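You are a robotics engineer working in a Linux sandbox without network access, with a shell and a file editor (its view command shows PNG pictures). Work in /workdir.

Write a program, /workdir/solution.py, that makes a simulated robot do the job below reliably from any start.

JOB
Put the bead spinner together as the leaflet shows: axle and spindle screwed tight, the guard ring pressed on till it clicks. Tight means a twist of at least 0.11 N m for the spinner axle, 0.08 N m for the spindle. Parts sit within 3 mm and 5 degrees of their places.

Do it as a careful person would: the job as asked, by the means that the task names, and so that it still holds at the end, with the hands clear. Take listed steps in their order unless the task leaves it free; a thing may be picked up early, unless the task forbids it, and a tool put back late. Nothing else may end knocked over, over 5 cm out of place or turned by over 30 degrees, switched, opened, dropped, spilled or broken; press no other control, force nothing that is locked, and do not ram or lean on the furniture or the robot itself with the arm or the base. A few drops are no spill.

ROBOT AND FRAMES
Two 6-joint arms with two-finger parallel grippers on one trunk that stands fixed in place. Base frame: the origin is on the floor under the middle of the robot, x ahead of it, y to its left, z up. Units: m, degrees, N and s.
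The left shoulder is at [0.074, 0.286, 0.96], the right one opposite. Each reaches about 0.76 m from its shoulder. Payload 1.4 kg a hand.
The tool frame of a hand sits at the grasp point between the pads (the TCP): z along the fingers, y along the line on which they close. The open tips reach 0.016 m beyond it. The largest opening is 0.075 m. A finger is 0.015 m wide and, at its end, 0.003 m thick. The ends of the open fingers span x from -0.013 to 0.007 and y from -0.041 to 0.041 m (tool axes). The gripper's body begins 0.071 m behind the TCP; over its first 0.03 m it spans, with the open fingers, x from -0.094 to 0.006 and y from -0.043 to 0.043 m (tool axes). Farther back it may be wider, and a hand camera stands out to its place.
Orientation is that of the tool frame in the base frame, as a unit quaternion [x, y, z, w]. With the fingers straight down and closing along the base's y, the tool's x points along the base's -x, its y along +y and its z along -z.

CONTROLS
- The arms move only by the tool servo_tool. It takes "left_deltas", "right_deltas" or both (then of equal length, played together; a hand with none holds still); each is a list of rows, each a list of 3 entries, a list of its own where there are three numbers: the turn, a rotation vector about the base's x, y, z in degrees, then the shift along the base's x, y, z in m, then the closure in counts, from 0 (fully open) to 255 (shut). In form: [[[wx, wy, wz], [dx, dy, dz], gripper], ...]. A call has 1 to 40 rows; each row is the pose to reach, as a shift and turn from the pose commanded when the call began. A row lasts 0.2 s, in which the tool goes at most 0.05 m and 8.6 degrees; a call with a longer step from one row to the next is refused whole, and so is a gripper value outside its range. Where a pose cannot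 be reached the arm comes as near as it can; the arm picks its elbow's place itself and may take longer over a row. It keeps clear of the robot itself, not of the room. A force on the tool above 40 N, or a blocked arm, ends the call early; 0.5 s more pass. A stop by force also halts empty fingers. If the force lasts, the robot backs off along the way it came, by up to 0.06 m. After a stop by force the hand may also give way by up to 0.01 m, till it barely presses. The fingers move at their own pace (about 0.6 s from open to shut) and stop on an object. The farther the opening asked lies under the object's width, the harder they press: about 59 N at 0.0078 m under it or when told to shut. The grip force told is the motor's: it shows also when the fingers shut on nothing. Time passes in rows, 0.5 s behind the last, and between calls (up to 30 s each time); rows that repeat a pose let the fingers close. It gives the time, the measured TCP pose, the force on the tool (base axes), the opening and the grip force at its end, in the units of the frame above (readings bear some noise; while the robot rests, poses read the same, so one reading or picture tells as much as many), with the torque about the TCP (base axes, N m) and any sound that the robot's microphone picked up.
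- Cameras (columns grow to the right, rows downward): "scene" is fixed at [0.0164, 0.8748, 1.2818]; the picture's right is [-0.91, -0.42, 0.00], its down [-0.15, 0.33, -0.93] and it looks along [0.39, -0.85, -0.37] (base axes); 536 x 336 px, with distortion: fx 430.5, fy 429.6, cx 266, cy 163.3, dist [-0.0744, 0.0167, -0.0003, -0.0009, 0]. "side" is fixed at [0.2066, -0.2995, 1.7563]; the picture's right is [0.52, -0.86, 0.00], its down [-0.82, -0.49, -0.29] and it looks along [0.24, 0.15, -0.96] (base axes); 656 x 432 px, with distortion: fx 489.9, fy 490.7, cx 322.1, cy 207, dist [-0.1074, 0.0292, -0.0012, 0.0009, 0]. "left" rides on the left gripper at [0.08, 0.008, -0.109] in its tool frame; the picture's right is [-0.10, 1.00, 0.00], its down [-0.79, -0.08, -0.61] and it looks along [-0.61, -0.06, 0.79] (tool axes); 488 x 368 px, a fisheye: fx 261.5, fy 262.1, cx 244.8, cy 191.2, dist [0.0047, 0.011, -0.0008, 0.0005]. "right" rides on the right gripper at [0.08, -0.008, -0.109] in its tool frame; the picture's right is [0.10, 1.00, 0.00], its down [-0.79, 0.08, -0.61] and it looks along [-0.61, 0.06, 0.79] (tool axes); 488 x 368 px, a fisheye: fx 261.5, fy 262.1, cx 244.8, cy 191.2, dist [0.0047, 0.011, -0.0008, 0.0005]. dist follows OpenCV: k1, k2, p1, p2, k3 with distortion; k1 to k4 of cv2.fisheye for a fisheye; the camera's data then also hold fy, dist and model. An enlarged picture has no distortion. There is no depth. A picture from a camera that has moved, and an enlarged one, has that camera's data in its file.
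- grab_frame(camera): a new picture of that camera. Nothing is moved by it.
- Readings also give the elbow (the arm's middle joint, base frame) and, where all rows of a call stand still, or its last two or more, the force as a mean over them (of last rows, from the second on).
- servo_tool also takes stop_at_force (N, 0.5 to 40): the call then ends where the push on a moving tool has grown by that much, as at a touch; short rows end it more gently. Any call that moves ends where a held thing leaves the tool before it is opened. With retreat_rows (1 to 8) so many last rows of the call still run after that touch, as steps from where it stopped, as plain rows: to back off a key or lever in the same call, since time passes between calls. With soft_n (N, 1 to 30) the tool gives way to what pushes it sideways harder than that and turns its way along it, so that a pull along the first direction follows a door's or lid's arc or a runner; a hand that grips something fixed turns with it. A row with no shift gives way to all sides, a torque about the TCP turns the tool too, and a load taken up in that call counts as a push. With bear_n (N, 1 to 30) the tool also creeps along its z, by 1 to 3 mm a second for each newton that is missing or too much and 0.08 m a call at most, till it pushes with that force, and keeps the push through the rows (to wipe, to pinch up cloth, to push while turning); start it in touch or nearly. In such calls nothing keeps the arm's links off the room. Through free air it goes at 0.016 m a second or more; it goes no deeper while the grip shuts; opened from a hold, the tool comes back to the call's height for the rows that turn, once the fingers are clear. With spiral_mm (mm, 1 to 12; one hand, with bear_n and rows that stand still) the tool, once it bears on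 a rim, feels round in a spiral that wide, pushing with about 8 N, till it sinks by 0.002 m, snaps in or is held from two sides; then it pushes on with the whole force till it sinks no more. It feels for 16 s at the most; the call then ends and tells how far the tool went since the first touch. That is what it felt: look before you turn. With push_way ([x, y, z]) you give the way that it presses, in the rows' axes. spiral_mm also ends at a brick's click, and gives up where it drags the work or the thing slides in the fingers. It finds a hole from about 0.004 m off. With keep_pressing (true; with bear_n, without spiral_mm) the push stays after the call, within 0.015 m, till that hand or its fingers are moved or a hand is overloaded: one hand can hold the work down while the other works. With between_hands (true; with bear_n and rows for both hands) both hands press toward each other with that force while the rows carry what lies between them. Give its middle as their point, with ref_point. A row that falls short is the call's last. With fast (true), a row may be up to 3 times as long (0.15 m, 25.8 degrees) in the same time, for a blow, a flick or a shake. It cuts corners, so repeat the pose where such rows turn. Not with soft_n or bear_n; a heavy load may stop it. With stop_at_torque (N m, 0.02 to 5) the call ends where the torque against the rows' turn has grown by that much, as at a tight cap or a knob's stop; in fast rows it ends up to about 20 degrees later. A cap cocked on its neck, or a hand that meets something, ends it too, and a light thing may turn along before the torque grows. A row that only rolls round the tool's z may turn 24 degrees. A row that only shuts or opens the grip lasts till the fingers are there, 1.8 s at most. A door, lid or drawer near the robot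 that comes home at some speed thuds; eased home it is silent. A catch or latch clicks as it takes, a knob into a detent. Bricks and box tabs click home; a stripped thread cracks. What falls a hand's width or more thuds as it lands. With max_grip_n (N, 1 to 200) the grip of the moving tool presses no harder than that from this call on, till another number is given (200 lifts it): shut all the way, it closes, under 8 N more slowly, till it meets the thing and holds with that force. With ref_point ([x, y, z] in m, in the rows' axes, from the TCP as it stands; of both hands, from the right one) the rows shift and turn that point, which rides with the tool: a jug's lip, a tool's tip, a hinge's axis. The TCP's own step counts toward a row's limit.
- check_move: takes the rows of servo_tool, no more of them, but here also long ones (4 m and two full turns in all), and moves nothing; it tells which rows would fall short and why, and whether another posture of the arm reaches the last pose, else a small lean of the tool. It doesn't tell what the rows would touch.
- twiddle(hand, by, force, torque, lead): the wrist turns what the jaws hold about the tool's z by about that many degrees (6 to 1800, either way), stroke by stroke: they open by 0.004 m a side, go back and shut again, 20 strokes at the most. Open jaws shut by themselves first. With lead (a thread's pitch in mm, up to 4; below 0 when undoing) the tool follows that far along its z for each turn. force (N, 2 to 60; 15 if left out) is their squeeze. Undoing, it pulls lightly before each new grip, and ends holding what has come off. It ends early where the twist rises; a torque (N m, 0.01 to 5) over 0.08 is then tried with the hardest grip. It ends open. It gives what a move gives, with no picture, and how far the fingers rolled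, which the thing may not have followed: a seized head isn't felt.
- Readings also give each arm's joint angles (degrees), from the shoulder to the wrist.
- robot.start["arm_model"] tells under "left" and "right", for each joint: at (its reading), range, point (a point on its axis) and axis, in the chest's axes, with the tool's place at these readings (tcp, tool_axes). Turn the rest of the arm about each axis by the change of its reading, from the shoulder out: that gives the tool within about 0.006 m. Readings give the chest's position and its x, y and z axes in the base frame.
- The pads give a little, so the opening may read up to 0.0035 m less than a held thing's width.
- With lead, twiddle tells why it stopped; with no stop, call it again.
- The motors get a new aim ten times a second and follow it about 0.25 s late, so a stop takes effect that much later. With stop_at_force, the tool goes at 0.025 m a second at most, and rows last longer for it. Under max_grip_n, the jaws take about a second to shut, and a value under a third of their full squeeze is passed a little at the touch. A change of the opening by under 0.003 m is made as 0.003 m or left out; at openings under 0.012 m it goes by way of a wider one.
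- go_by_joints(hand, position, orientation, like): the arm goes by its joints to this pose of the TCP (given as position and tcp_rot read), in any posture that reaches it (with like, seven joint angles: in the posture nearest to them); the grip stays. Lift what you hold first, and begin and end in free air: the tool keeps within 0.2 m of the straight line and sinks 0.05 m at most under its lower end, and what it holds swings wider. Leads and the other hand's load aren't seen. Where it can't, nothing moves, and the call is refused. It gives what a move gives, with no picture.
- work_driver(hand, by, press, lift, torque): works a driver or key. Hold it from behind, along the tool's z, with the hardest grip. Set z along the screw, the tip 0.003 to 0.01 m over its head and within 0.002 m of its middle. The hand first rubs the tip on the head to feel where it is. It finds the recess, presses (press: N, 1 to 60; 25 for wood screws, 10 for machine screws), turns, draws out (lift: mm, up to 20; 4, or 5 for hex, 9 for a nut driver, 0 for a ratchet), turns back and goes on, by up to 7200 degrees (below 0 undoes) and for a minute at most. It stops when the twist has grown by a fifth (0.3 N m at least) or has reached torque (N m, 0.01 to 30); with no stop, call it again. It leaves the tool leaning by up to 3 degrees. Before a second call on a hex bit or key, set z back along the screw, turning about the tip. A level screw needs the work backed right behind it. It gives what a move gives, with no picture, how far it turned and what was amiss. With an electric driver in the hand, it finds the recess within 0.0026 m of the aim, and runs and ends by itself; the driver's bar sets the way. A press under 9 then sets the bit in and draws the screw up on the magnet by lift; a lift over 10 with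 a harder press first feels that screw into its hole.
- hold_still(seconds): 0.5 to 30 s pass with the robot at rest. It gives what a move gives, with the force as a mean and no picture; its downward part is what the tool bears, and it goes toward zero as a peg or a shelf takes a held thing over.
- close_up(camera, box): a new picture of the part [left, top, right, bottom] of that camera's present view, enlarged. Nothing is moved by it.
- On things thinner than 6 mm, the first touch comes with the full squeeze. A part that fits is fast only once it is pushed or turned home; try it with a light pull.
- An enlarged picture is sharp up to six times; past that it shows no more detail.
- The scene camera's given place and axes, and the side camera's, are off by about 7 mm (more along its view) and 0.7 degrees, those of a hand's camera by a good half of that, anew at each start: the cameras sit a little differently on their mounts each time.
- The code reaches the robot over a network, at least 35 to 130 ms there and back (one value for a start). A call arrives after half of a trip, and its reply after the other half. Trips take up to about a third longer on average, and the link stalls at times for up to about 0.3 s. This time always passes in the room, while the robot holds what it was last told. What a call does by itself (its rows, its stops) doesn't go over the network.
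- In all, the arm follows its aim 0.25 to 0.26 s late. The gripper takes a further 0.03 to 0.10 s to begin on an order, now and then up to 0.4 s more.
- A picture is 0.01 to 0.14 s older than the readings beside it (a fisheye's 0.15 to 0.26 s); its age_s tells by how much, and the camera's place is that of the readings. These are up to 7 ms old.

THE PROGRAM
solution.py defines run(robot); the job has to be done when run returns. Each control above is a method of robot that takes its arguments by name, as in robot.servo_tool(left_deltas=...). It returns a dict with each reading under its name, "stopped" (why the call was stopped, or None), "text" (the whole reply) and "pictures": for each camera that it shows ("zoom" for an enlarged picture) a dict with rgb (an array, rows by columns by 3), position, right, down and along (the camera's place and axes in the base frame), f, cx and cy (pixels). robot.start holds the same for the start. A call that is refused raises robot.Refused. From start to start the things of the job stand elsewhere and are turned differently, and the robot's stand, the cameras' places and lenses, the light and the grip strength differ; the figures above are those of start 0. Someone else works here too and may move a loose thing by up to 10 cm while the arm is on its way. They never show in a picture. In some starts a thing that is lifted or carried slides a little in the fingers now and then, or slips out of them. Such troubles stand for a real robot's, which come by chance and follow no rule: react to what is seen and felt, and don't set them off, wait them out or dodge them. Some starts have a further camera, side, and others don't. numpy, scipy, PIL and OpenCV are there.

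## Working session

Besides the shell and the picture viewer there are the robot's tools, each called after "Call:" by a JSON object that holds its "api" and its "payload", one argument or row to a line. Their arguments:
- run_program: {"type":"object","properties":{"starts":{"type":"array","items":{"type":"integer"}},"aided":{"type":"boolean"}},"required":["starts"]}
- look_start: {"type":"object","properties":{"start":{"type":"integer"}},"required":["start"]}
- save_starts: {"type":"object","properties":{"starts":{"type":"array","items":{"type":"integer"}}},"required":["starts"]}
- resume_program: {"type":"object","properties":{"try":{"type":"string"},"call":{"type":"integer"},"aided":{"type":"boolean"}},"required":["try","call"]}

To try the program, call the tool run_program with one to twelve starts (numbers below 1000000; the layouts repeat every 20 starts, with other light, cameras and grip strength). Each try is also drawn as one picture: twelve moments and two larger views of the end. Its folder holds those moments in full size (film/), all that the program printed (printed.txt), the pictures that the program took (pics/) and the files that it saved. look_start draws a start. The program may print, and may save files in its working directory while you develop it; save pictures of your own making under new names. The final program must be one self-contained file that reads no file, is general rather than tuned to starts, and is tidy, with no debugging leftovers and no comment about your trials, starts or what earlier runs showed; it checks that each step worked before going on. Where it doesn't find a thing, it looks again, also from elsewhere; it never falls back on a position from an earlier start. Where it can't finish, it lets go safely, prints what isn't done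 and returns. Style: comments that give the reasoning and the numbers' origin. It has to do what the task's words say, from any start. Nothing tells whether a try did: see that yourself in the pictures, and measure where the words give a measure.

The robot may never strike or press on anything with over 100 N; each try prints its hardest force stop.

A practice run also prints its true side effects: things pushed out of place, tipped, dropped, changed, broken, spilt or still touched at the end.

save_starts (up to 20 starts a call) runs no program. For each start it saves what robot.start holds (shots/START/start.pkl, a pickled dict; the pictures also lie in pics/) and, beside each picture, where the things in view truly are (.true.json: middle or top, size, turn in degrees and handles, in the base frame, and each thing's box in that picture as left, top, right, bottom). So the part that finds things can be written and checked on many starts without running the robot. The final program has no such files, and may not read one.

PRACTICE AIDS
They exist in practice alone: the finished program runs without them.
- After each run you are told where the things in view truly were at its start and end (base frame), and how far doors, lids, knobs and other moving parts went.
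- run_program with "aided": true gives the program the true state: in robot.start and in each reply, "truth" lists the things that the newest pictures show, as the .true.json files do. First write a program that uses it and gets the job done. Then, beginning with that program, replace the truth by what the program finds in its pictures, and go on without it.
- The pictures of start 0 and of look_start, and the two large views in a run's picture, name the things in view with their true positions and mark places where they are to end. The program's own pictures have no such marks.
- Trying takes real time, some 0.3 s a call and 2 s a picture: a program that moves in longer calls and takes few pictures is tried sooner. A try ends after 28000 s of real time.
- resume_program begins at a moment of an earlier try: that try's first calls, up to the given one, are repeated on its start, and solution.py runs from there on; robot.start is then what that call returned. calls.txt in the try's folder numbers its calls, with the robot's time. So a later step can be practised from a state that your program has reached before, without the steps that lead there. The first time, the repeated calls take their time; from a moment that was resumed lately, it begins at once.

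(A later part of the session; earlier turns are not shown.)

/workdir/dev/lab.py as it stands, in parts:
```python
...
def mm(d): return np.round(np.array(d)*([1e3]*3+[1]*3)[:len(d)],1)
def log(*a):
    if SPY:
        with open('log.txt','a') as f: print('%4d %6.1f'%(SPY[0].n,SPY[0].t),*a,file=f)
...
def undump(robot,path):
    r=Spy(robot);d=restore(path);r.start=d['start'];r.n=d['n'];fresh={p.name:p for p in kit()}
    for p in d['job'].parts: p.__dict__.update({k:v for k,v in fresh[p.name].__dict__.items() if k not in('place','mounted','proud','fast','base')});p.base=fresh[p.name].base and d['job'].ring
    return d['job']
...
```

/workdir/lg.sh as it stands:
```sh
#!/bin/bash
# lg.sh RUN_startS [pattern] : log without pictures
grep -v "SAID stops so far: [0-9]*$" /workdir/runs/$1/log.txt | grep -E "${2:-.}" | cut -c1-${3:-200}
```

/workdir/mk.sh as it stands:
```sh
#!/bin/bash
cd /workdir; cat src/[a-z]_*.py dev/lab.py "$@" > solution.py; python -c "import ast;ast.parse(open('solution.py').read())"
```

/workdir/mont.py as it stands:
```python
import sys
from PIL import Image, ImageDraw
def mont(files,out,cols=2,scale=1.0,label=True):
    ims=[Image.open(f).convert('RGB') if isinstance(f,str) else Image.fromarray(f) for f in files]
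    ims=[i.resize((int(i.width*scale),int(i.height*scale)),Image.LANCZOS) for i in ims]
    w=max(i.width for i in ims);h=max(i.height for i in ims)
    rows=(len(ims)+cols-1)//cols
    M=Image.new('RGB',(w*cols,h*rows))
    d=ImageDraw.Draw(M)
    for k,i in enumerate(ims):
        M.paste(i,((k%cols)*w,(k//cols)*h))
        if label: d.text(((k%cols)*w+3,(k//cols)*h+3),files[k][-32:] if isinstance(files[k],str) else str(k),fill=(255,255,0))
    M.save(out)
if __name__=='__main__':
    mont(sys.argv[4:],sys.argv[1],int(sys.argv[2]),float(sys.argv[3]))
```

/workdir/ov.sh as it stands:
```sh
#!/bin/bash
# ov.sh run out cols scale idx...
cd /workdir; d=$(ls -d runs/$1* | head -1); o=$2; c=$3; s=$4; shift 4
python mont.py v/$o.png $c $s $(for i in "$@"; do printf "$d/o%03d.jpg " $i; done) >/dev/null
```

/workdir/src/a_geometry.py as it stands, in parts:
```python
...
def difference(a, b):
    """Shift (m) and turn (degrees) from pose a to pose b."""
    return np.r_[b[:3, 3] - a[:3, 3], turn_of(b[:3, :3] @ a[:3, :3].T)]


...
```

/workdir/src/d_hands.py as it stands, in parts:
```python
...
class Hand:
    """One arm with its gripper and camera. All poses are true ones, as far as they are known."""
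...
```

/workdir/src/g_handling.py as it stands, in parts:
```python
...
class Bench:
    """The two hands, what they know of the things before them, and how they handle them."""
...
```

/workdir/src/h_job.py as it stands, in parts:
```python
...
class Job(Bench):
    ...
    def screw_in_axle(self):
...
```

View /workdir/v/c.png

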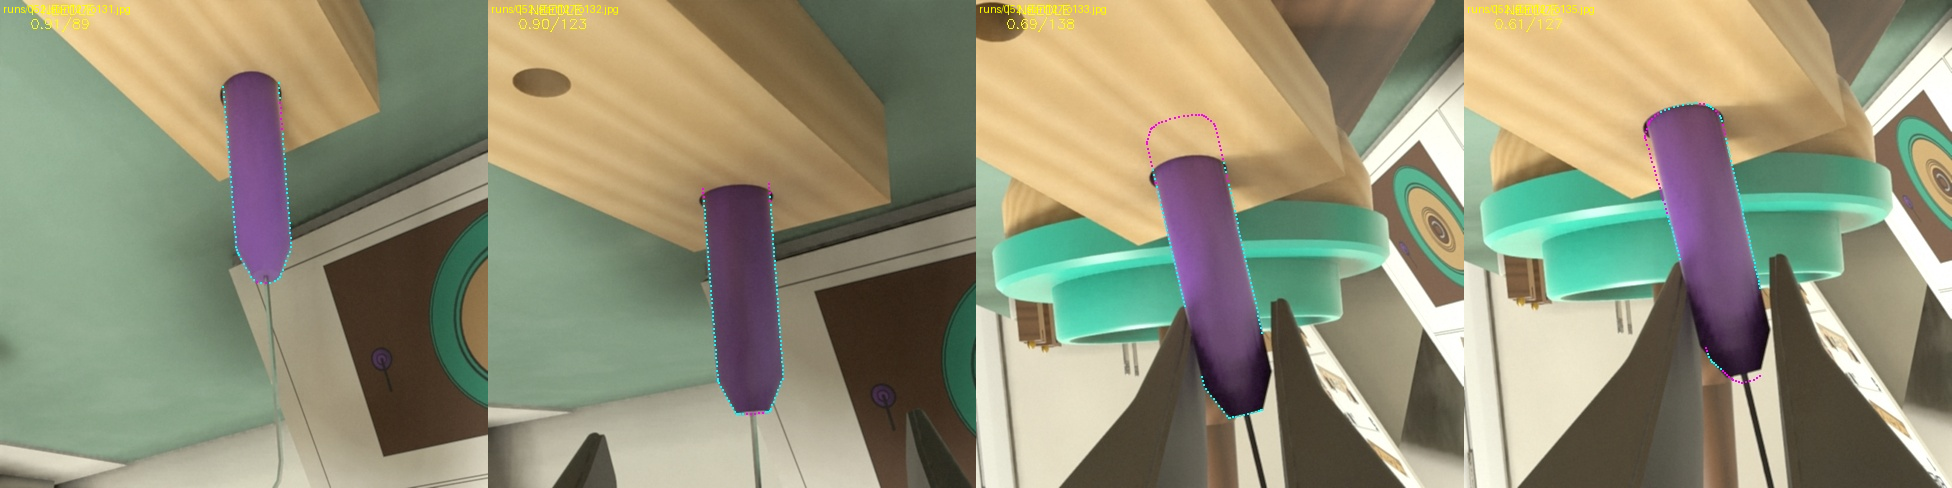

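```bash
cd /workdir; ./ov.sh 052_start120 c 4 1 7 8 9 10 11 14 39; ls runs/052_start120/film; grep -A12 -E "^--- (25|26|27|28|30) " runs/052_start120/replies.txt | grep -E "^---|right_position|right_wrist_force|stopped"
```

```text
00_0s.png
01_29s.png
02_94s.png
03_122s.png
04_174s.png
05_252s.png
06_363s.png
07_461s.png
08_635s.png
09_802s.png
10_1058s.png
11_1169s.png
--- 25 servo_tool {'right_deltas': (4, array([-0.4,  0.7, -0.4]), array([ -7. ,   3.5, -46.1]), 170)}
right_position: [0.5754, -0.3517, 0.8067]
right_wrist_force: [-1.3, -0.1, 8.0]
--- 26 servo_tool {'right_deltas': (2, array([-0.7,  5.5,  0.1]), array([-21.9,  -1. , -26.8]), 170)}
right_position: [0.577, -0.3514, 0.8049]
right_wrist_force: [-5.2, -1.7, 15.0]
--- 27 servo_tool {'right_deltas': (2, array([-0.9,  5.8,  0.1]), array([-23.6,  -1.5, -24.4]), 170)}
right_position: [0.583, -0.3504, 0.8032]
right_wrist_force: [-4.3, -1.8, 18.8]
--- 28 servo_tool {'right_deltas': (2, array([-1.2,  6.9,  1. ]), array([-29.6,  -2.1, -22.3]), 170)}
right_position: [0.5791, -0.3494, 0.7957]
right_wrist_force: [-4.9, -1.5, 24.1]
--- 30 servo_tool {'right_deltas': (7, array([-2.5,  5.8,  1.7]), array([-36.6,  -2.4, -36.2]), 170)}
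right_position: [0.6007, -0.3496, 0.8071]
right_wrist_force: [-0.4, -1.3, 2.8]
```

View /workdir/v/c.png

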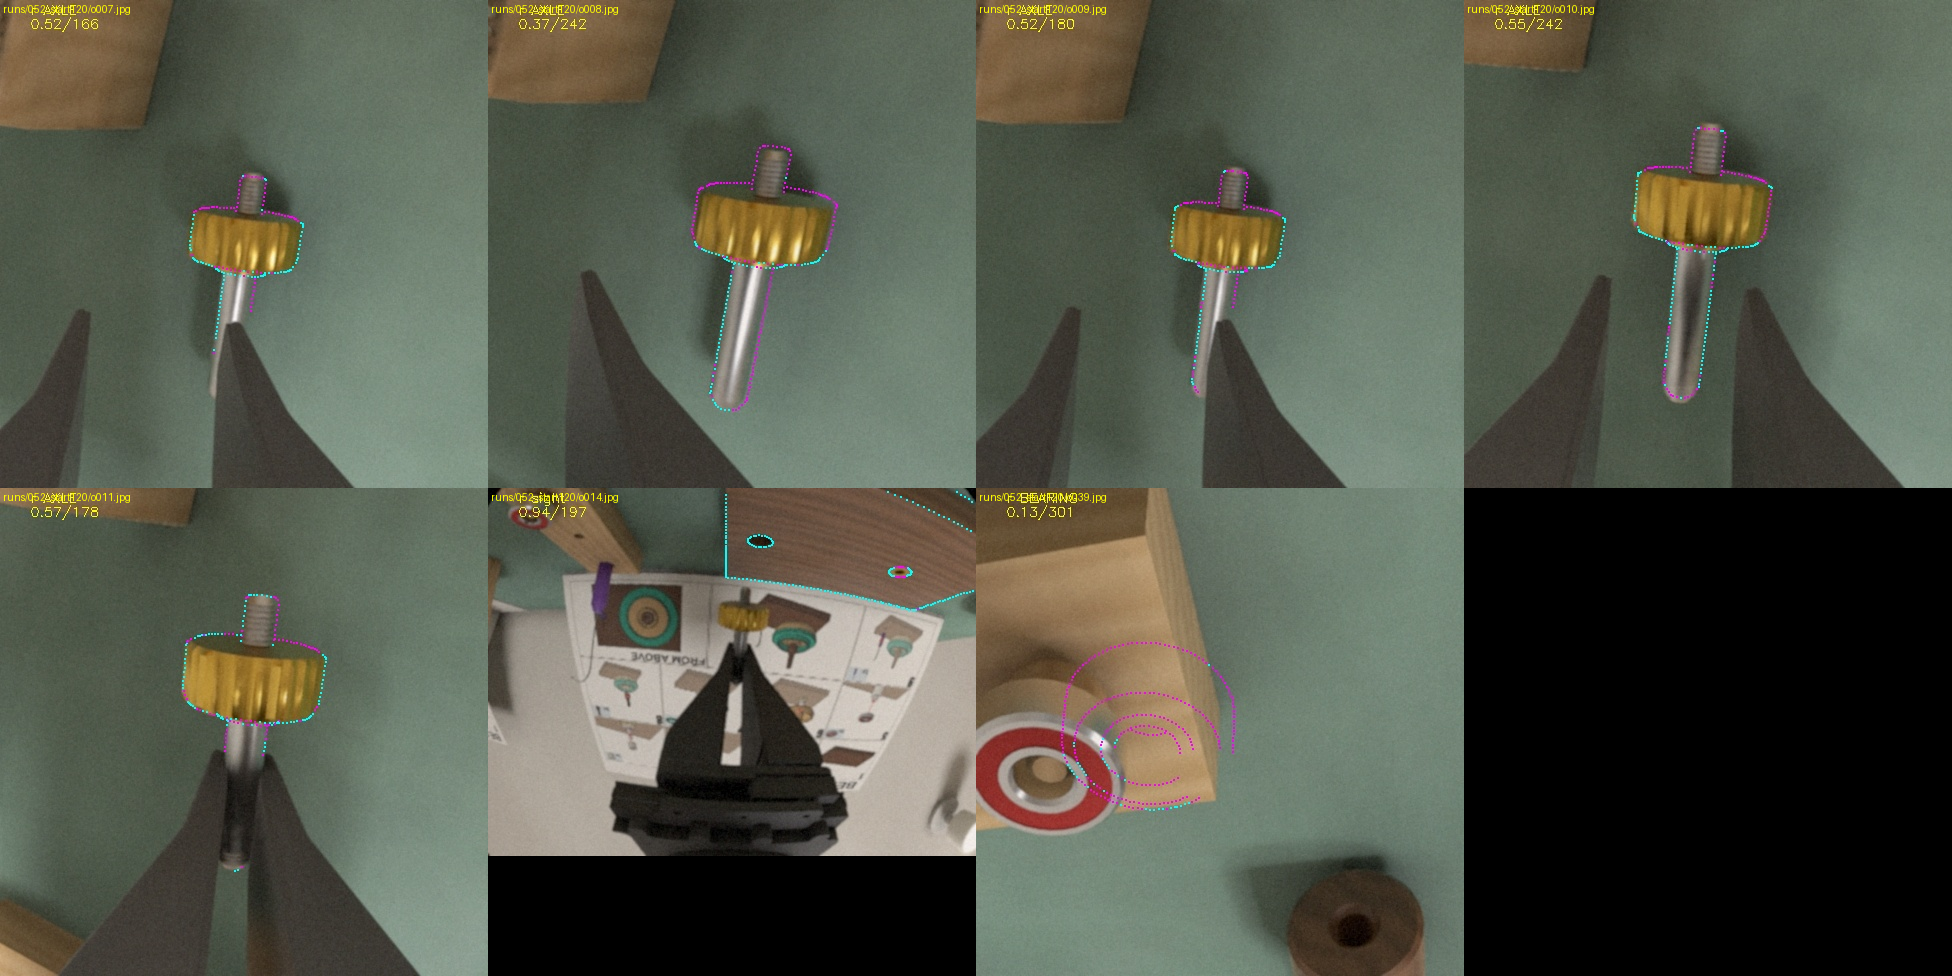

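```bash
cd /workdir; grep -A14 -E "^--- (21|22|23|25|28|30|31|32) " runs/052_start120/replies.txt | grep -E "^---|right_position|right_tcp|right_wrist_force|right_joint|right_elbow"; cat > dev/z7.py <<'EOF'
def run(robot):
    for c in ('scene','side','right','left'):
        try: cv2.imwrite('g_%s.png'%c,robot.grab_frame(camera=c)['pictures'][c]['rgb'][...,::-1])
        except Exception as e: print(e)
    for c,b in (('scene',[150,60,330,190]),):
        cv2.imwrite('g_zoom.png',robot.close_up(camera=c,box=b)['pictures']['zoom']['rgb'][...,::-1])
EOF
./mk.sh dev/z7.py
```

```text
--- 21 servo_tool {'right_deltas': (4, array([-0. , -0.8,  0.1]), array([2. , 1.2, 4.1]), 170)}
right_position: [0.5523, -0.3575, 0.8495]
right_tcp_rot: [0.447, 0.891, -0.052, 0.064]
right_wrist_force: [6.3, -1.1, 1.2]
--- 22 servo_tool {'right_deltas': (24, array([-35.1,  23.1, 149.8]), array([  6.5,   1.3, -30.6]), 170)}
right_position: [0.5578, -0.3565, 0.8162]
right_tcp_rot: [0.764, -0.61, 0.208, -0.031]
right_wrist_force: [1.6, -0.4, -0.7]
--- 23 servo_tool {'right_deltas': (2, array([0. , 0.1, 0.2]), array([-0.2,  0.1, -0.9]), 170)}
right_position: [0.5581, -0.3556, 0.8158]
right_tcp_rot: [0.764, -0.61, 0.208, -0.031]
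right_wrist_force: [0.7, -0.2, -0.5]
--- 25 servo_tool {'right_deltas': (4, array([-0.4,  0.7, -0.4]), array([ -7. ,   3.5, -46.1]), 170)}
right_position: [0.5754, -0.3517, 0.8067]
right_tcp_rot: [0.751, -0.61, 0.245, -0.065]
right_wrist_force: [-1.3, -0.1, 8.0]
--- 28 servo_tool {'right_deltas': (2, array([-1.2,  6.9,  1. ]), array([-29.6,  -2.1, -22.3]), 170)}
right_position: [0.5791, -0.3494, 0.7957]
right_tcp_rot: [0.746, -0.615, 0.247, -0.068]
right_wrist_force: [-4.9, -1.5, 24.1]
--- 30 servo_tool {'right_deltas': (7, array([-2.5,  5.8,  1.7]), array([-36.6,  -2.4, -36.2]), 170)}
right_position: [0.6007, -0.3496, 0.8071]
right_tcp_rot: [0.724, -0.619, 0.284, -0.109]
right_wrist_force: [-0.4, -1.3, 2.8]
--- 31 servo_tool {'right_deltas': (6, array([-0.2, -0.3,  0.1]), array([ 0.9,  0.5, 53.9]), 170)}
right_position: [0.5855, -0.3496, 0.8429]
right_tcp_rot: [0.74, -0.615, 0.26, -0.077]
right_wrist_force: [-1.0, 0.3, -0.9]
--- 32 servo_tool {'right_deltas': (21, array([ 46.9,   3. , -96. ]), array([-34.6, -18.9,  -2. ]), 170)}
right_position: [0.5527, -0.3665, 0.8467]
right_tcp_rot: [0.018, 0.994, 0.018, 0.102]
right_wrist_force: [2.0, 0.4, -0.5]
```

Call:
{"api": "resume_program", "payload": {
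  "try": "052_start120",
  "call": 28,
  "aided": true
}}

```text
start 120: the program ran to its end; ended at 79 s after 5 calls; force stops 0; side effects: sp needle is still touched; picture: runs/053_start120/film.png
truly, at the start (base frame, m): spinner foot middle [0.55, -0.082, 0.75], turned -90.0 degrees; ball bearing middle [0.482, -0.247, 0.768], turned 85.0 degrees; ball bearing middle [0.398, -0.24, 0.768], turned 85.0 degrees; spacer sleeve middle [0.44, -0.244, 0.773], turned 85.0 degrees; spinner bowl middle [0.546, 0.103, 0.77], turned 86.0 degrees; beading needle middle [0.569, -0.257, 0.796], turned 105.0 degrees; spinner axle middle [0.556, -0.364, 0.753], turned 120.0 degrees; guard ring middle [0.397, 0.102, 0.752], turned 81.0 degrees; spindle middle [0.393, -0.148, 0.75], turned 144.0 degrees; brake cheek middle [0.458, -0.545, 0.774], turned -87.0 degrees; seed bead dish middle [0.433, -0.67, 0.753], turned 90.0 degrees; brake cheek middle [0.458, -0.465, 0.774], turned -93.0 degrees; plain cheek middle [0.528, -0.545, 0.771], turned -94.0 degrees; plain cheek middle [0.528, -0.465, 0.771], turned -86.0 degrees; warp spool middle [0.433, -0.87, 0.758], turned 90.0 degrees; coil bridge middle [0.603, -0.535, 0.779], turned -3.0 degrees
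truly, at the end (base frame, m): spinner foot middle [0.55, -0.082, 0.75], turned -90.0 degrees; ball bearing middle [0.401, -0.24, 0.78], turned 85.0 degrees; spacer sleeve middle [0.443, -0.244, 0.782], turned 85.0 degrees; spinner bowl middle [0.546, 0.103, 0.77], turned 86.0 degrees; beading needle middle [0.582, -0.255, 0.798], turned 102.0 degrees; spinner axle middle [0.556, -0.364, 0.753], turned 120.0 degrees; guard ring middle [0.397, 0.102, 0.752], turned 81.0 degrees; spindle middle [0.393, -0.148, 0.75], turned 144.0 degrees; coil bridge middle [0.603, -0.425, 0.779], turned 3.0 degrees; plain cheek middle [0.528, -0.465, 0.771], turned -86.0 degrees; peg block middle [0.49, -0.248, 0.761], turned -95.0 degrees; brake cheek middle [0.458, -0.465, 0.774], turned -93.0 degrees; coil bridge middle [0.603, -0.535, 0.779], turned -3.0 degrees; plain cheek middle [0.528, -0.545, 0.771], turned -94.0 degrees; brake cheek middle [0.458, -0.545, 0.774], turned -87.0 degrees; leaflet middle [0.746, -0.124, 0.873], turned -89.0 degrees
```

```bash
cd /workdir; python mont.py v/c.png 3 1.3 runs/053_start120/g_{zoom,right,side}.png
```

```text
(no output)
```

View /workdir/v/c.png

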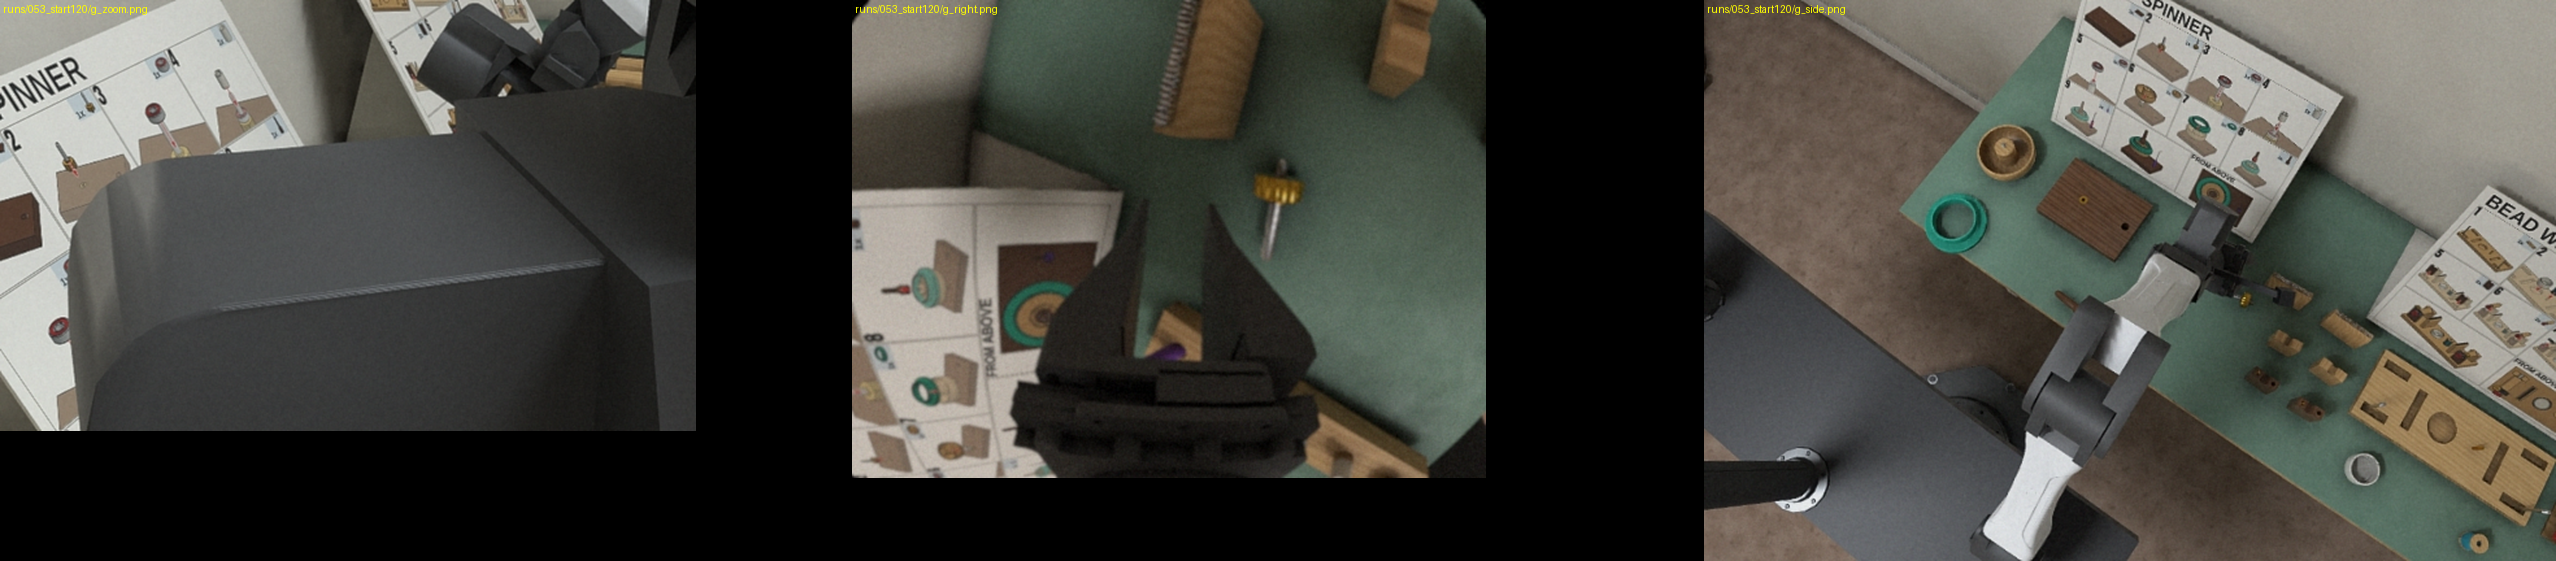

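```bash
cd /workdir; for d in runs/04[79]_* runs/05[12]_*; do awk '/STEP 1/,/STEP 2/' $d/log.txt | grep -E "CONFIRMED axle|AT axle" | sed 's/T:r axle.*T:r foot//; s/t0 z0.74//; s/ *[0-9]* *[0-9.]* //; s/CONFIRMED axle//; s/AT axle//' | awk -v d=${d#runs/} '/^ *\[/{n++} n>=1{printf "%s |", $0} END{print " " d}' | sed 's/  */ /g' | cut -c1-230; done; grep -h -A1 " AT " runs/04[79]_*/log.txt runs/05[012]*/log.txt | awk '/ AT /{p=$4 $5} /shut/{printf "%s %.0f\n", substr(p,1,5), $5*2000}' | sort | uniq -c | awk '{printf "%s:%.1f(%d) ",$2,$3/2,$1}'
```

```text
 [0.509, -0.037] y-86 | right hd 99 lean 30 room 29 miss [-0.4 0. 0.3] | [0.503, -0.037] y-90 | right hd 49 lean 20 room 38 miss [ 0.4 -0.1 1.1] | [0.5, -0.035] y-92 | 047_start1
 [0.568, 0.03] y-94 | left hd 29 lean 40 room 36 miss [-0. 0.7 -0.8] | [0.564, 0.038] y-96 | left hd -9 lean 30 room 47 miss [-0.1 0.7 -0.1] | [0.564, 0.04] y-97 | 047_start12
 [0.368, -0.038] y-73 | right hd 109 lean 10 room 41 miss [-0.8 -0.4 -0.5] | [0.365, -0.036] y-75 | right hd 79 lean 10 room 49 miss [ 0.3 0.5 -0. ] | [0.364, -0.036] y-76 | 047_start2
 [0.446, -0.145] y-85 | right hd 89 lean 10 room 41 miss [ 1.1 -1.6 0.6] | [0.445, -0.143] y-89 | right hd 69 lean 10 room 47 miss [-0.4 -0.3 -0.2] | [0.442, -0.141] y-90 | 047_start3
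 [0.536, -0.102] y-92 | right hd 89 lean 30 room 31 miss [ 0.1 -0. 1. ] | [0.53, -0.101] y-97 | right hd 39 lean 20 room 39 miss [-0.5 0.1 -1.9] | [0.53, -0.1] y-98 | 047_start4
 [0.403, -0.105] y-88 | right hd 99 lean 10 room 43 miss [-0.7 -0.8 -0.9] | [0.399, -0.102] y-90 | right hd 69 lean 10 room 50 miss [ 0.4 -0.4 -0.2] | [0.398, -0.102] y-90 | 047_start6
 049_start10
 [0.416, -0.06] y-83 | right hd 99 lean 20 room 45 miss [ 0.1 -0.3 -0.5] | [0.411, -0.06] y-85 | right hd 69 lean 10 room 45 miss [-0.3 -0.1 -0.5] | [0.41, -0.059] y-85 | 049_start11
 [0.534, -0.103] y-93 | right hd 89 lean 30 room 33 miss [-1. 0.1 0.7] | [0.529, -0.1] y-97 | right hd 29 lean 20 room 41 miss [1. 0.5 0.5] | [0.527, -0.098] y-99 | 049_start4
 [0.513, -0.073] y-90 | right hd 89 lean 30 room 41 miss [-0.1 1.1 0.2] | [0.509, -0.07] y-91 | right hd 99 lean 20 room 29 miss [0.7 0.1 1.3] | [0.504, -0.071] y-94 | 049_start5
 049_start8
 [0.489, 0.055] y-90 | left hd 39 lean 20 room 35 miss [-0.5 -0.1 -0.7] | [0.487, 0.062] y-93 | left hd 9 lean 10 room 35 miss [-0.1 -0. 1. ] | [0.485, 0.065] y-94 | 049_start9
 [0.512, -0.074] y-91 | right hd 89 lean 20 room 33 miss [0.1 0.5 0. ] | [0.505, -0.068] y-94 | right hd 99 lean 10 room 24 miss [-1.4 -1.5 -1.6] | right hd 29 lean 10 room 23 miss [-0.1 0.3 -0.2] | right hd 89 lean 20 room 37 mis
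 [0.514, -0.091] y-92 | right hd 89 lean 20 room 34 miss [-0.2 -0.5 0. ] | [0.51, -0.088] y-93 | right hd 59 lean 10 room 28 miss [ 0.3 -0.4 0.5] | [0.509, -0.087] y-93 | 051_start14
 [0.556, -0.04] y-86 | right hd 79 lean 40 room 40 miss [0.1 0.8 0.1] | [0.554, -0.039] y-86 | right hd 49 lean 30 room 43 miss [-0.1 -0.3 -1.1] | [0.553, -0.039] y-88 | 051_start15
 [0.417, 0.043] y-89 | left hd 29 lean 10 room 40 miss [-0.5 0. -0.1] | [0.417, 0.046] y-89 | left hd 9 lean 10 room 46 miss [-0.5 -0.7 -0.1] | [0.416, 0.048] y-91 | 051_start16
 [0.476, 0.052] y-90 | left hd 39 lean 20 room 37 miss [-0.3 0.3 0.4] | [0.474, 0.057] y-93 | left hd 9 lean 10 room 38 miss [ 0.5 0. -0.3] | [0.474, 0.058] y-94 | 051_start18
 [0.489, 0.055] y-90 | left hd 39 lean 20 room 35 miss [ 0.1 -0.2 1.3] | [0.491, 0.059] y-92 | left hd 9 lean 10 room 34 miss [-0.3 0.2 -2.2] | [0.491, 0.059] y-93 | 051_start9
 [0.513, -0.091] y-92 | right hd 89 lean 20 room 33 miss [1.6 2.2 4.3] | [0.512, -0.087] y-95 | right hd 59 lean 10 room 27 miss [ 0.4 -0.1 1.7] | [0.51, -0.085] y-95 | 052_start114
 [0.568, -0.105] y-93 | right hd 79 lean 30 room 32 miss [-0.7 -1. -0.6] | [0.566, -0.101] y-93 | right hd 59 lean 20 room 25 miss [ 0. -0.4 -1.1] | [0.566, -0.101] y-94 | 052_start119
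 [0.549, -0.082] y-90 | right hd 89 lean 40 room 31 miss [0.5 0.2 3.5] | [0.539, -0.079] y-104 | right hd 59 lean 20 room 26 miss [-1.2 -0.4 -1.7] | [0.538, -0.079] y-105 | 052_start120
 [0.512, 0.094] y95 | left hd 39 lean 20 room 31 miss [ 1.5 -0.4 4.2] | [0.511, 0.096] y94 | left hd 9 lean 10 room 29 miss [-0.3 -0.7 1. ] | [0.512, 0.098] y93 | 052_start127
 [0.562, 0.007] y-93 | left hd 29 lean 40 room 30 miss [-0.5 -1. 0.4] | [0.561, 0.014] y-96 | left hd -9 lean 30 room 43 miss [ 0.3 0.5 -1.1] | [0.561, 0.014] y-96 | 052_start128
 [0.553, -0.022] y-91 | right hd 89 lean 40 room 23 miss [-0.2 -0.1 2.1] | [0.551, -0.022] y-94 | right hd 49 lean 30 room 40 miss [ 0. -0.6 -1.6] | [0.552, -0.023] y-95 | 052_start137
axlel:6.5(8) axlel:12.0(1) axlel:25.0(1) axler:6.0(1) axler:6.5(51) axler:10.0(2) axler:12.0(4) axler:12.5(1) axler:24.5(8) axler:25.0(7) bowll:33.0(12) bowll:33.5(6) bowlr:33.0(1) bowlr:33.5(2) first:20.5(12) first:21.0(10) guard:2.5(1) guard:3.0(10) guard:3.5(5) guard:4.0(4) needl:10.5(7) needl:11.0(46) needl:13.5(1) secon:20.5(9) secon:21.0(13) sleev:12.5(7) sleev:13.0(15) spind:11.5(3) spind:12.0(27) spind:12.5(6) spind:13.0(1) spind:21.5(1) spind:22.5(6) 
```

```bash
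cd /workdir; for s in 114 127; do ./lg.sh 052_start$s . 140 | grep -B4 -A0 "AT axle.*lean 20 room 3[13]"; done; n=$(./lg.sh 052_start114 "AT axle.*lean 20 room 33" | awk '{print $1}'); for k in $(seq $((n-8)) $((n+1))); do grep -A16 -E "^--- $k " runs/052_start114/replies.txt | grep -E "^--- $k|right_position|right_wrist_force|right_joint|right joints" | tr '\n' ' '; echo; done
```

```text
  81  143.8 CONFIRMED axle T:r axle [0.514, -0.068] y177 t0 z0.756 T:r foot [0.513, -0.091] y-92 t0 z0.74
  84  150.5   o025 r sight 1.00/116 s0.8 [ 0.1  0.3  0.  -0.   0.1  0.3]
  86  151.8   o026 r AXLE 0.64/213 s0.8 [-0.7  0.8 -0.3 -0.1  0.4 -0. ]
  91  156.4   o027 r AXLE 0.73/213 s0.9 [-0.6  1.   0.3 -0.3  0.5 -0. ]
  95  161.4 AT axle right hd 89 lean 20 room 33 miss [1.6 2.2 4.3]
  85  154.1 CONFIRMED axle T:r axle [0.514, 0.071] y-155 t0 z0.756 T:r foot [0.512, 0.094] y95 t0 z0.74
  88  160.5   o027 l sight 0.91/200 s1.1 [-0.7  0.4  0.  -0.  -0.2  0. ]
  90  161.8   o028 l AXLE 0.56/214 s1.3 [ 0.2  1.2 -0.9  0.1  0.  -0. ]
  92  163.5   o029 l AXLE 0.65/214 s1.0 [-0.4  1.9 -0.2 -0.   0.4 -0. ]
  96  168.5 AT axle left hd 39 lean 20 room 31 miss [ 1.5 -0.4  4.2]
--- 87 servo_tool {'right_deltas': (4, array([-0. , -0. , -0.3]), array([ -0.7,   1.3, -36.1]), 160)} right_position: [0.5132, -0.069, 0.8238] right_wrist_force: [0.2, 0.1, 0.6] right_joint angles: [25.2, 57.0, 0.0, 54.9, 58.9, 71.7, -59.6] 
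--- 88 servo_tool {'right_deltas': (2, array([-0.1,  0.1, -0.1]), array([-2.3, -1.2, -2.8]), 160)} right_position: [0.5084, -0.071, 0.8141] right_wrist_force: [1.0, 1.0, 0.5] right_joint angles: [25.2, 57.0, 0.0, 57.1, 57.5, 71.7, -59.6] 
--- 89 servo_tool {'right_deltas': (2, array([ 0.3, -0.6, -0. ]), array([2.2, 0.8, 5.5]), 160)} right_position: [0.511, -0.0709, 0.8178] right_wrist_force: [9.4, 3.3, -0.5] right_joint angles: [25.1, 56.8, 0.0, 56.7, 57.5, 71.6, -59.5] 
--- 90 servo_tool {'right_deltas': (2, array([-0.1, -0.1,  0.1]), array([0. , 0.4, 2.4]), 160)} right_position: [0.5097, -0.0704, 0.8173] right_wrist_force: [0.1, -1.2, -0.8] right_joint angles: [25.2, 56.7, 0.0, 56.9, 57.6, 71.7, -59.5] 
--- 91 close_up {'camera': 'right', 'box': [173, 64, 315, 206]} right_position: [0.5135, -0.0676, 0.8115] right_wrist_force: [-0.2, -0.2, 0.4] 
--- 92 servo_tool {'right_deltas': (6, array([ 0.1, -0.3,  0. ]), array([  0.5,   1.7, -17.1]), 160)} right_position: [0.5135, -0.0676, 0.8115] right_wrist_force: [-0.2, -0.2, 0.4] right_joint angles: [25.3, 56.9, 0.0, 58.0, 55.0, 71.7, -59.4] 
--- 93 servo_tool {'right_deltas': (2, array([-0.3,  0.5, -0. ]), array([-2.2, -1.1, -7.5]), 160)} right_position: [0.5093, -0.0693, 0.8017] right_wrist_force: [-2.7, -1.5, -0.4] right_joint angles: [25.3, 57.0, 0.0, 60.1, 53.5, 71.7, -59.1] 
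--- 94 servo_tool {'right_deltas': (2, array([-0. , -0.1,  0.1]), array([1.7, 0.6, 0.9]), 160)} right_position: [0.5135, -0.0697, 0.8028] right_wrist_force: [7.5, 3.4, -1.3] right_joint angles: [25.1, 57.6, 0.0, 58.6, 54.0, 71.8, -59.2] 
--- 95 servo_tool {'right_deltas': (2, array([-0. ,  0.3,  0.1]), array([-1.6,  0.4, -0.5]), 160)} right_position: [0.5092, -0.0712, 0.7976] right_wrist_force: [-8.2, -3.3, 0.3] right_joint angles: [25.2, 57.7, 0.0, 59.6, 53.8, 71.8, -59.5] 
--- 96 servo_tool {'right_deltas': (40, array([  0.8,  -0.2, -57.2]), array([2.7, 5.2, 9.4]), 190), 'max_grip_n': 18} right_position: [0.5116, -0.0627, 0.8084] right_wrist_force: [6.7, 3.7, -0.6] right_joint angles: [27.1, 51.2, 0.0, 70.3, 37.7, 87.7, -1.4] 
```

```bash
cd /workdir; for d in runs/04[79]_* runs/05[12]_*; do grep " AT " $d/log.txt | sed 's/.*AT \([a-z]*\).* \(left\|right\) hd/\1 \2 hd/; s/[][]/ /g' | awk -v d=${d#runs/} '{n++; m=sqrt($(NF-2)^2+$(NF-1)^2+$NF^2); s+=m; if(m>2.5) o=o sprintf(" %s/%s/%s/%.1f",$1,$4,$6,m)} END{printf "%s n=%d mean %.2f %s\n",d,n,s/n,o}'; done
```

```text
047_start1 n=19 mean 1.11  axle/28/4/2.7 spindle/-31/21/3.2
047_start12 n=18 mean 0.99 
047_start2 n=20 mean 0.90 
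047_start3 n=19 mean 1.16  spindle/-105/21/3.0 spindle/89/20/2.5
047_start4 n=13 mean 1.25 
047_start6 n=18 mean 0.88 
049_start11 n=19 mean 0.88 
049_start4 n=19 mean 1.18  needle/9/30/3.2
049_start5 n=17 mean 1.27  guard/75/64/4.1
049_start9 n=14 mean 1.35  first/-39/15/2.6 guard/-23/10/3.1
051_start13 n=23 mean 1.24  axle/99/10/2.6
051_start14 n=9 mean 1.13 
051_start15 n=18 mean 1.35  guard/30/20/3.8 spindle/130/21/3.8 guard/80/64/3.1
051_start16 n=19 mean 0.96 
051_start18 n=19 mean 0.96 
051_start9 n=17 mean 1.53  first/0/15/4.4
052_start114 n=19 mean 1.65  axle/89/20/5.1 guard/76/64/4.7
052_start119 n=16 mean 1.32  bowl/39/45/3.0
052_start120 n=16 mean 1.47  axle/70/25/3.7 axle/89/40/3.5 spindle/84/21/2.9
052_start127 n=16 mean 1.38  axle/39/20/4.5 spindle/-124/21/4.3
052_start128 n=17 mean 1.11 
052_start137 n=16 mean 0.96 awk: cmd. line:1: fatal: division by zero attempted
awk: cmd. line:1: fatal: division by zero attempted
```

```bash
cd /workdir; cat > dev/z7.py <<'EOF'
def run(robot):
    def show(tag,r): print(tag,r['t'],np.array(r['right_position'])*1e3,np.array(r['right_joint angles']),r['right_wrist_force'])
    show('start',robot.start)
    for i in range(2): show('still',robot.hold_still(seconds=0.5))
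    for d in ([-2.3,-1.2,-2.8],[2.2,.8,5.5],[0,.4,2.4],[0.5,1.7,-17.1],[-2.2,-1.1,-7.5],[1.7,.6,.9],[-1.6,.4,-.5]):
        row=[[0,0,0],[v/1e3 for v in d],160]
        show(str(d),robot.servo_tool(right_deltas=[row]*2))
        for i in range(2): show('   still',robot.hold_still(seconds=0.5))
EOF
./mk.sh dev/z7.py
```

```text
(no output)
```

Call:
{"api": "resume_program", "payload": {
  "try": "052_start114",
  "call": 87,
  "aided": true
}}

```text
start 114: the program ran to its end; ended at 177 s after 23 calls; force stops 0; side effects: none; picture: runs/054_start114/film.png
truly, at the start (base frame, m): spinner foot middle [0.514, -0.091, 0.75], turned -92.0 degrees; ball bearing middle [0.456, -0.277, 0.768], turned 86.0 degrees; ball bearing middle [0.372, -0.272, 0.768], turned 86.0 degrees; spacer sleeve middle [0.414, -0.274, 0.773], turned 86.0 degrees; spinner bowl middle [0.525, 0.126, 0.77], turned 86.0 degrees; beading needle middle [0.543, -0.285, 0.796], turned 106.0 degrees; spinner axle middle [0.364, -0.023, 0.753], turned 105.0 degrees; guard ring middle [0.385, 0.099, 0.752], turned -104.0 degrees; spindle middle [0.393, -0.138, 0.75], turned -78.0 degrees; peg block middle [0.462, -0.278, 0.755], turned -94.0 degrees; brake cheek middle [0.408, -0.465, 0.774], turned -93.0 degrees; plain cheek middle [0.478, -0.465, 0.771], turned -86.0 degrees; coil bridge middle [0.553, -0.425, 0.779], turned 3.0 degrees; brake cheek middle [0.408, -0.545, 0.774], turned -87.0 degrees; plain cheek middle [0.478, -0.545, 0.771], turned -94.0 degrees; leaflet middle [0.692, -0.077, 0.873], turned -89.0 degrees
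truly, at the end (base frame, m): spinner foot middle [0.513, -0.091, 0.75], turned -92.0 degrees; ball bearing middle [0.456, -0.277, 0.768], turned 86.0 degrees; ball bearing middle [0.372, -0.272, 0.768], turned 86.0 degrees; spacer sleeve middle [0.414, -0.274, 0.773], turned 86.0 degrees; spinner bowl middle [0.525, 0.126, 0.77], turned 86.0 degrees; beading needle middle [0.543, -0.285, 0.796], turned 106.0 degrees; spinner axle middle [0.514, -0.068, 0.783], turned 177.0 degrees; guard ring middle [0.385, 0.099, 0.752], turned -104.0 degrees; spindle middle [0.393, -0.138, 0.75], turned -78.0 degrees; leaflet middle [0.692, -0.077, 0.873], turned -89.0 degrees; peg block middle [0.462, -0.278, 0.755], turned -94.0 degrees; coil bridge middle [0.553, -0.425, 0.779], turned 3.0 degrees; plain cheek middle [0.478, -0.465, 0.771], turned -86.0 degrees; brake cheek middle [0.408, -0.465, 0.774], turned -93.0 degrees
start 153.4 [513.1 -69.  823.6] [ 25.2  57.    0.   54.9  58.9  71.7 -59.6] [0.5, 0.2, -0.1]
still 154.5 [513.1 -69.  823.5] [ 25.2  57.    0.   54.9  58.9  71.7 -59.6] [-0.1, 0.7, -0.1]
still 155.6 [513.  -69.1 823.5] [ 25.2  57.1   0.   54.9  58.9  71.7 -59.6] [0.8, 0.8, 0.7]
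[-2.3, -1.2, -2.8] 156.6 [508.1 -71.  813.8] [ 25.2  57.    0.   57.2  57.5  71.7 -59.6] [1.7, 1.5, 0.4]
   still 157.6 [508.1 -71.  813.8] [ 25.2  57.    0.   57.2  57.5  71.7 -59.6] [1.5, 0.5, 0.5]
   still 158.7 [508.1 -71.  813.8] [ 25.2  57.    0.   57.2  57.5  71.7 -59.6] [1.4, 0.4, -0.5]
[2.2, 0.8, 5.5] 159.7 [511.  -70.  820.5] [ 25.2  57.    0.   55.5  58.6  71.7 -59.6] [-0.8, -1.0, 0.0]
   still 160.7 [511.  -70.  820.5] [ 25.2  57.    0.   55.5  58.6  71.7 -59.6] [-1.2, 0.1, 0.0]
   still 161.8 [511.  -69.9 820.5] [ 25.2  57.    0.   55.5  58.6  71.7 -59.6] [-1.3, -0.4, 0.1]
[0, 0.4, 2.4] 162.8 [511.3 -69.8 823.2] [ 25.2  57.    0.   55.   59.2  71.7 -59.6] [-2.2, -1.4, 0.3]
   still 163.8 [511.4 -69.8 823.3] [ 25.2  57.    0.   55.   59.2  71.7 -59.6] [-2.1, -1.0, 0.4]
   still 164.9 [511.4 -69.8 823.3] [ 25.2  57.    0.   55.   59.2  71.7 -59.6] [-1.5, -1.1, -0.3]
[0.5, 1.7, -17.1] 165.9 [513.  -67.4 811.7] [ 25.3  57.8   0.   56.2  56.7  71.7 -59.4] [-0.1, 0.9, 0.4]
   still 166.9 [513.  -67.4 811.6] [ 25.3  57.8   0.   56.2  56.7  71.7 -59.4] [0.9, -0.4, 1.2]
   still 168.0 [513.  -67.4 811.6] [ 25.3  57.8   0.   56.2  56.7  71.7 -59.4] [-0.6, 0.2, 1.6]
[-2.2, -1.1, -7.5] 169.0 [509.2 -69.4 800.9] [ 25.3  57.8   0.   58.6  54.8  71.7 -59.4] [1.2, 0.7, 0.1]
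   still 170.0 [509.2 -69.4 800.9] [ 25.3  57.8   0.   58.6  54.8  71.7 -59.4] [0.2, 0.8, 0.7]
   still 171.1 [509.2 -69.4 800.8] [ 25.3  57.8   0.   58.6  54.8  71.7 -59.4] [0.8, -0.7, 0.2]
[1.7, 0.6, 0.9] 172.1 [512.2 -68.2 803.1] [ 25.3  58.1   0.   57.5  55.3  71.7 -59.4] [-2.2, -0.1, -0.7]
   still 173.1 [512.2 -68.2 803.1] [ 25.3  58.1   0.   57.5  55.3  71.7 -59.4] [-1.5, -0.7, -0.3]
   still 174.2 [512.2 -68.2 803.1] [ 25.3  58.1   0.   57.5  55.3  71.7 -59.4] [-2.2, -0.7, 0.1]
[-1.6, 0.4, -0.5] 175.2 [510.4 -68.5 800.3] [ 25.3  58.1   0.   58.2  54.7  71.7 -59.3] [1.3, 0.2, 0.5]
   still 176.2 [510.4 -68.5 800.3] [ 25.3  58.1   0.   58.2  54.7  71.7 -59.3] [1.0, 0.6, -0.7]
   still 177.3 [510.3 -68.5 800.3] [ 25.3  58.1   0.   58.2  54.7  71.7 -59.3] [0.8, 0.4, 0.3]
```

```bash
cd /workdir; ./lg.sh 052_start114 "DUMP 1"; cat > dev/z7.py <<'EOF'
_follow=Hand.follow
def follow(s,path):
    w0=s.wanted;_follow(s,path);log('follow',len(path),'trav',s.wanted-w0,'miss',s.wanted-s.read,'sag',s.sag,'slack',s.slack[:4],mm(difference(s.tool,s.meant))[:3])
Hand.follow=follow
class Done(Exception): pass
def run(robot):
    job=undump(robot,'/workdir/runs/052_start114/job_1.pkl')
    _ap=Bench.approach
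    def ap(s,side,part,*a,**k):
        r=_ap(s,side,part,*a,**k)
        if part.mounted: raise Done
        return r
    Bench.approach=ap
    try: job.screw_in_axle()
    except Done: pass
EOF
./mk.sh dev/z7.py
```

```text
  16   33.2 DUMP 1
```

Call:
{"api": "resume_program", "payload": {
  "try": "052_start114",
  "call": 16,
  "aided": true
}}

```text
start 114: the program ran to its end; ended at 140 s after 86 calls; force stops 0; side effects: none; picture: runs/055_start114/film.png
truly, at the start (base frame, m): spinner foot middle [0.514, -0.091, 0.75], turned -92.0 degrees; ball bearing middle [0.456, -0.277, 0.768], turned 86.0 degrees; ball bearing middle [0.372, -0.272, 0.768], turned 86.0 degrees; spacer sleeve middle [0.414, -0.274, 0.773], turned 86.0 degrees; spinner bowl middle [0.525, 0.126, 0.77], turned 86.0 degrees; beading needle middle [0.543, -0.285, 0.796], turned 106.0 degrees; spinner axle middle [0.364, -0.023, 0.753], turned 105.0 degrees; guard ring middle [0.385, 0.099, 0.752], turned -104.0 degrees; spindle middle [0.393, -0.138, 0.75], turned -78.0 degrees; peg block middle [0.462, -0.278, 0.755], turned -94.0 degrees; brake cheek middle [0.408, -0.465, 0.774], turned -93.0 degrees; plain cheek middle [0.478, -0.465, 0.771], turned -86.0 degrees; coil bridge middle [0.553, -0.425, 0.779], turned 3.0 degrees; brake cheek middle [0.408, -0.545, 0.774], turned -87.0 degrees; plain cheek middle [0.478, -0.545, 0.771], turned -94.0 degrees; leaflet middle [0.692, -0.077, 0.873], turned -89.0 degrees
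truly, at the end (base frame, m): spinner foot middle [0.513, -0.091, 0.75], turned -93.0 degrees; ball bearing middle [0.456, -0.277, 0.768], turned 86.0 degrees; ball bearing middle [0.372, -0.272, 0.768], turned 86.0 degrees; spacer sleeve middle [0.414, -0.274, 0.773], turned 86.0 degrees; spinner bowl middle [0.525, 0.126, 0.77], turned 86.0 degrees; beading needle middle [0.543, -0.285, 0.796], turned 106.0 degrees; spinner axle middle [0.514, -0.068, 0.783], turned 177.0 degrees; guard ring middle [0.385, 0.099, 0.752], turned -104.0 degrees; spindle middle [0.393, -0.138, 0.75], turned -78.0 degrees; leaflet middle [0.692, -0.077, 0.873], turned -89.0 degrees; peg block middle [0.462, -0.278, 0.755], turned -94.0 degrees; coil bridge middle [0.553, -0.425, 0.779], turned 3.0 degrees; plain cheek middle [0.478, -0.465, 0.771], turned -86.0 degrees; brake cheek middle [0.408, -0.465, 0.774], turned -93.0 degrees
```

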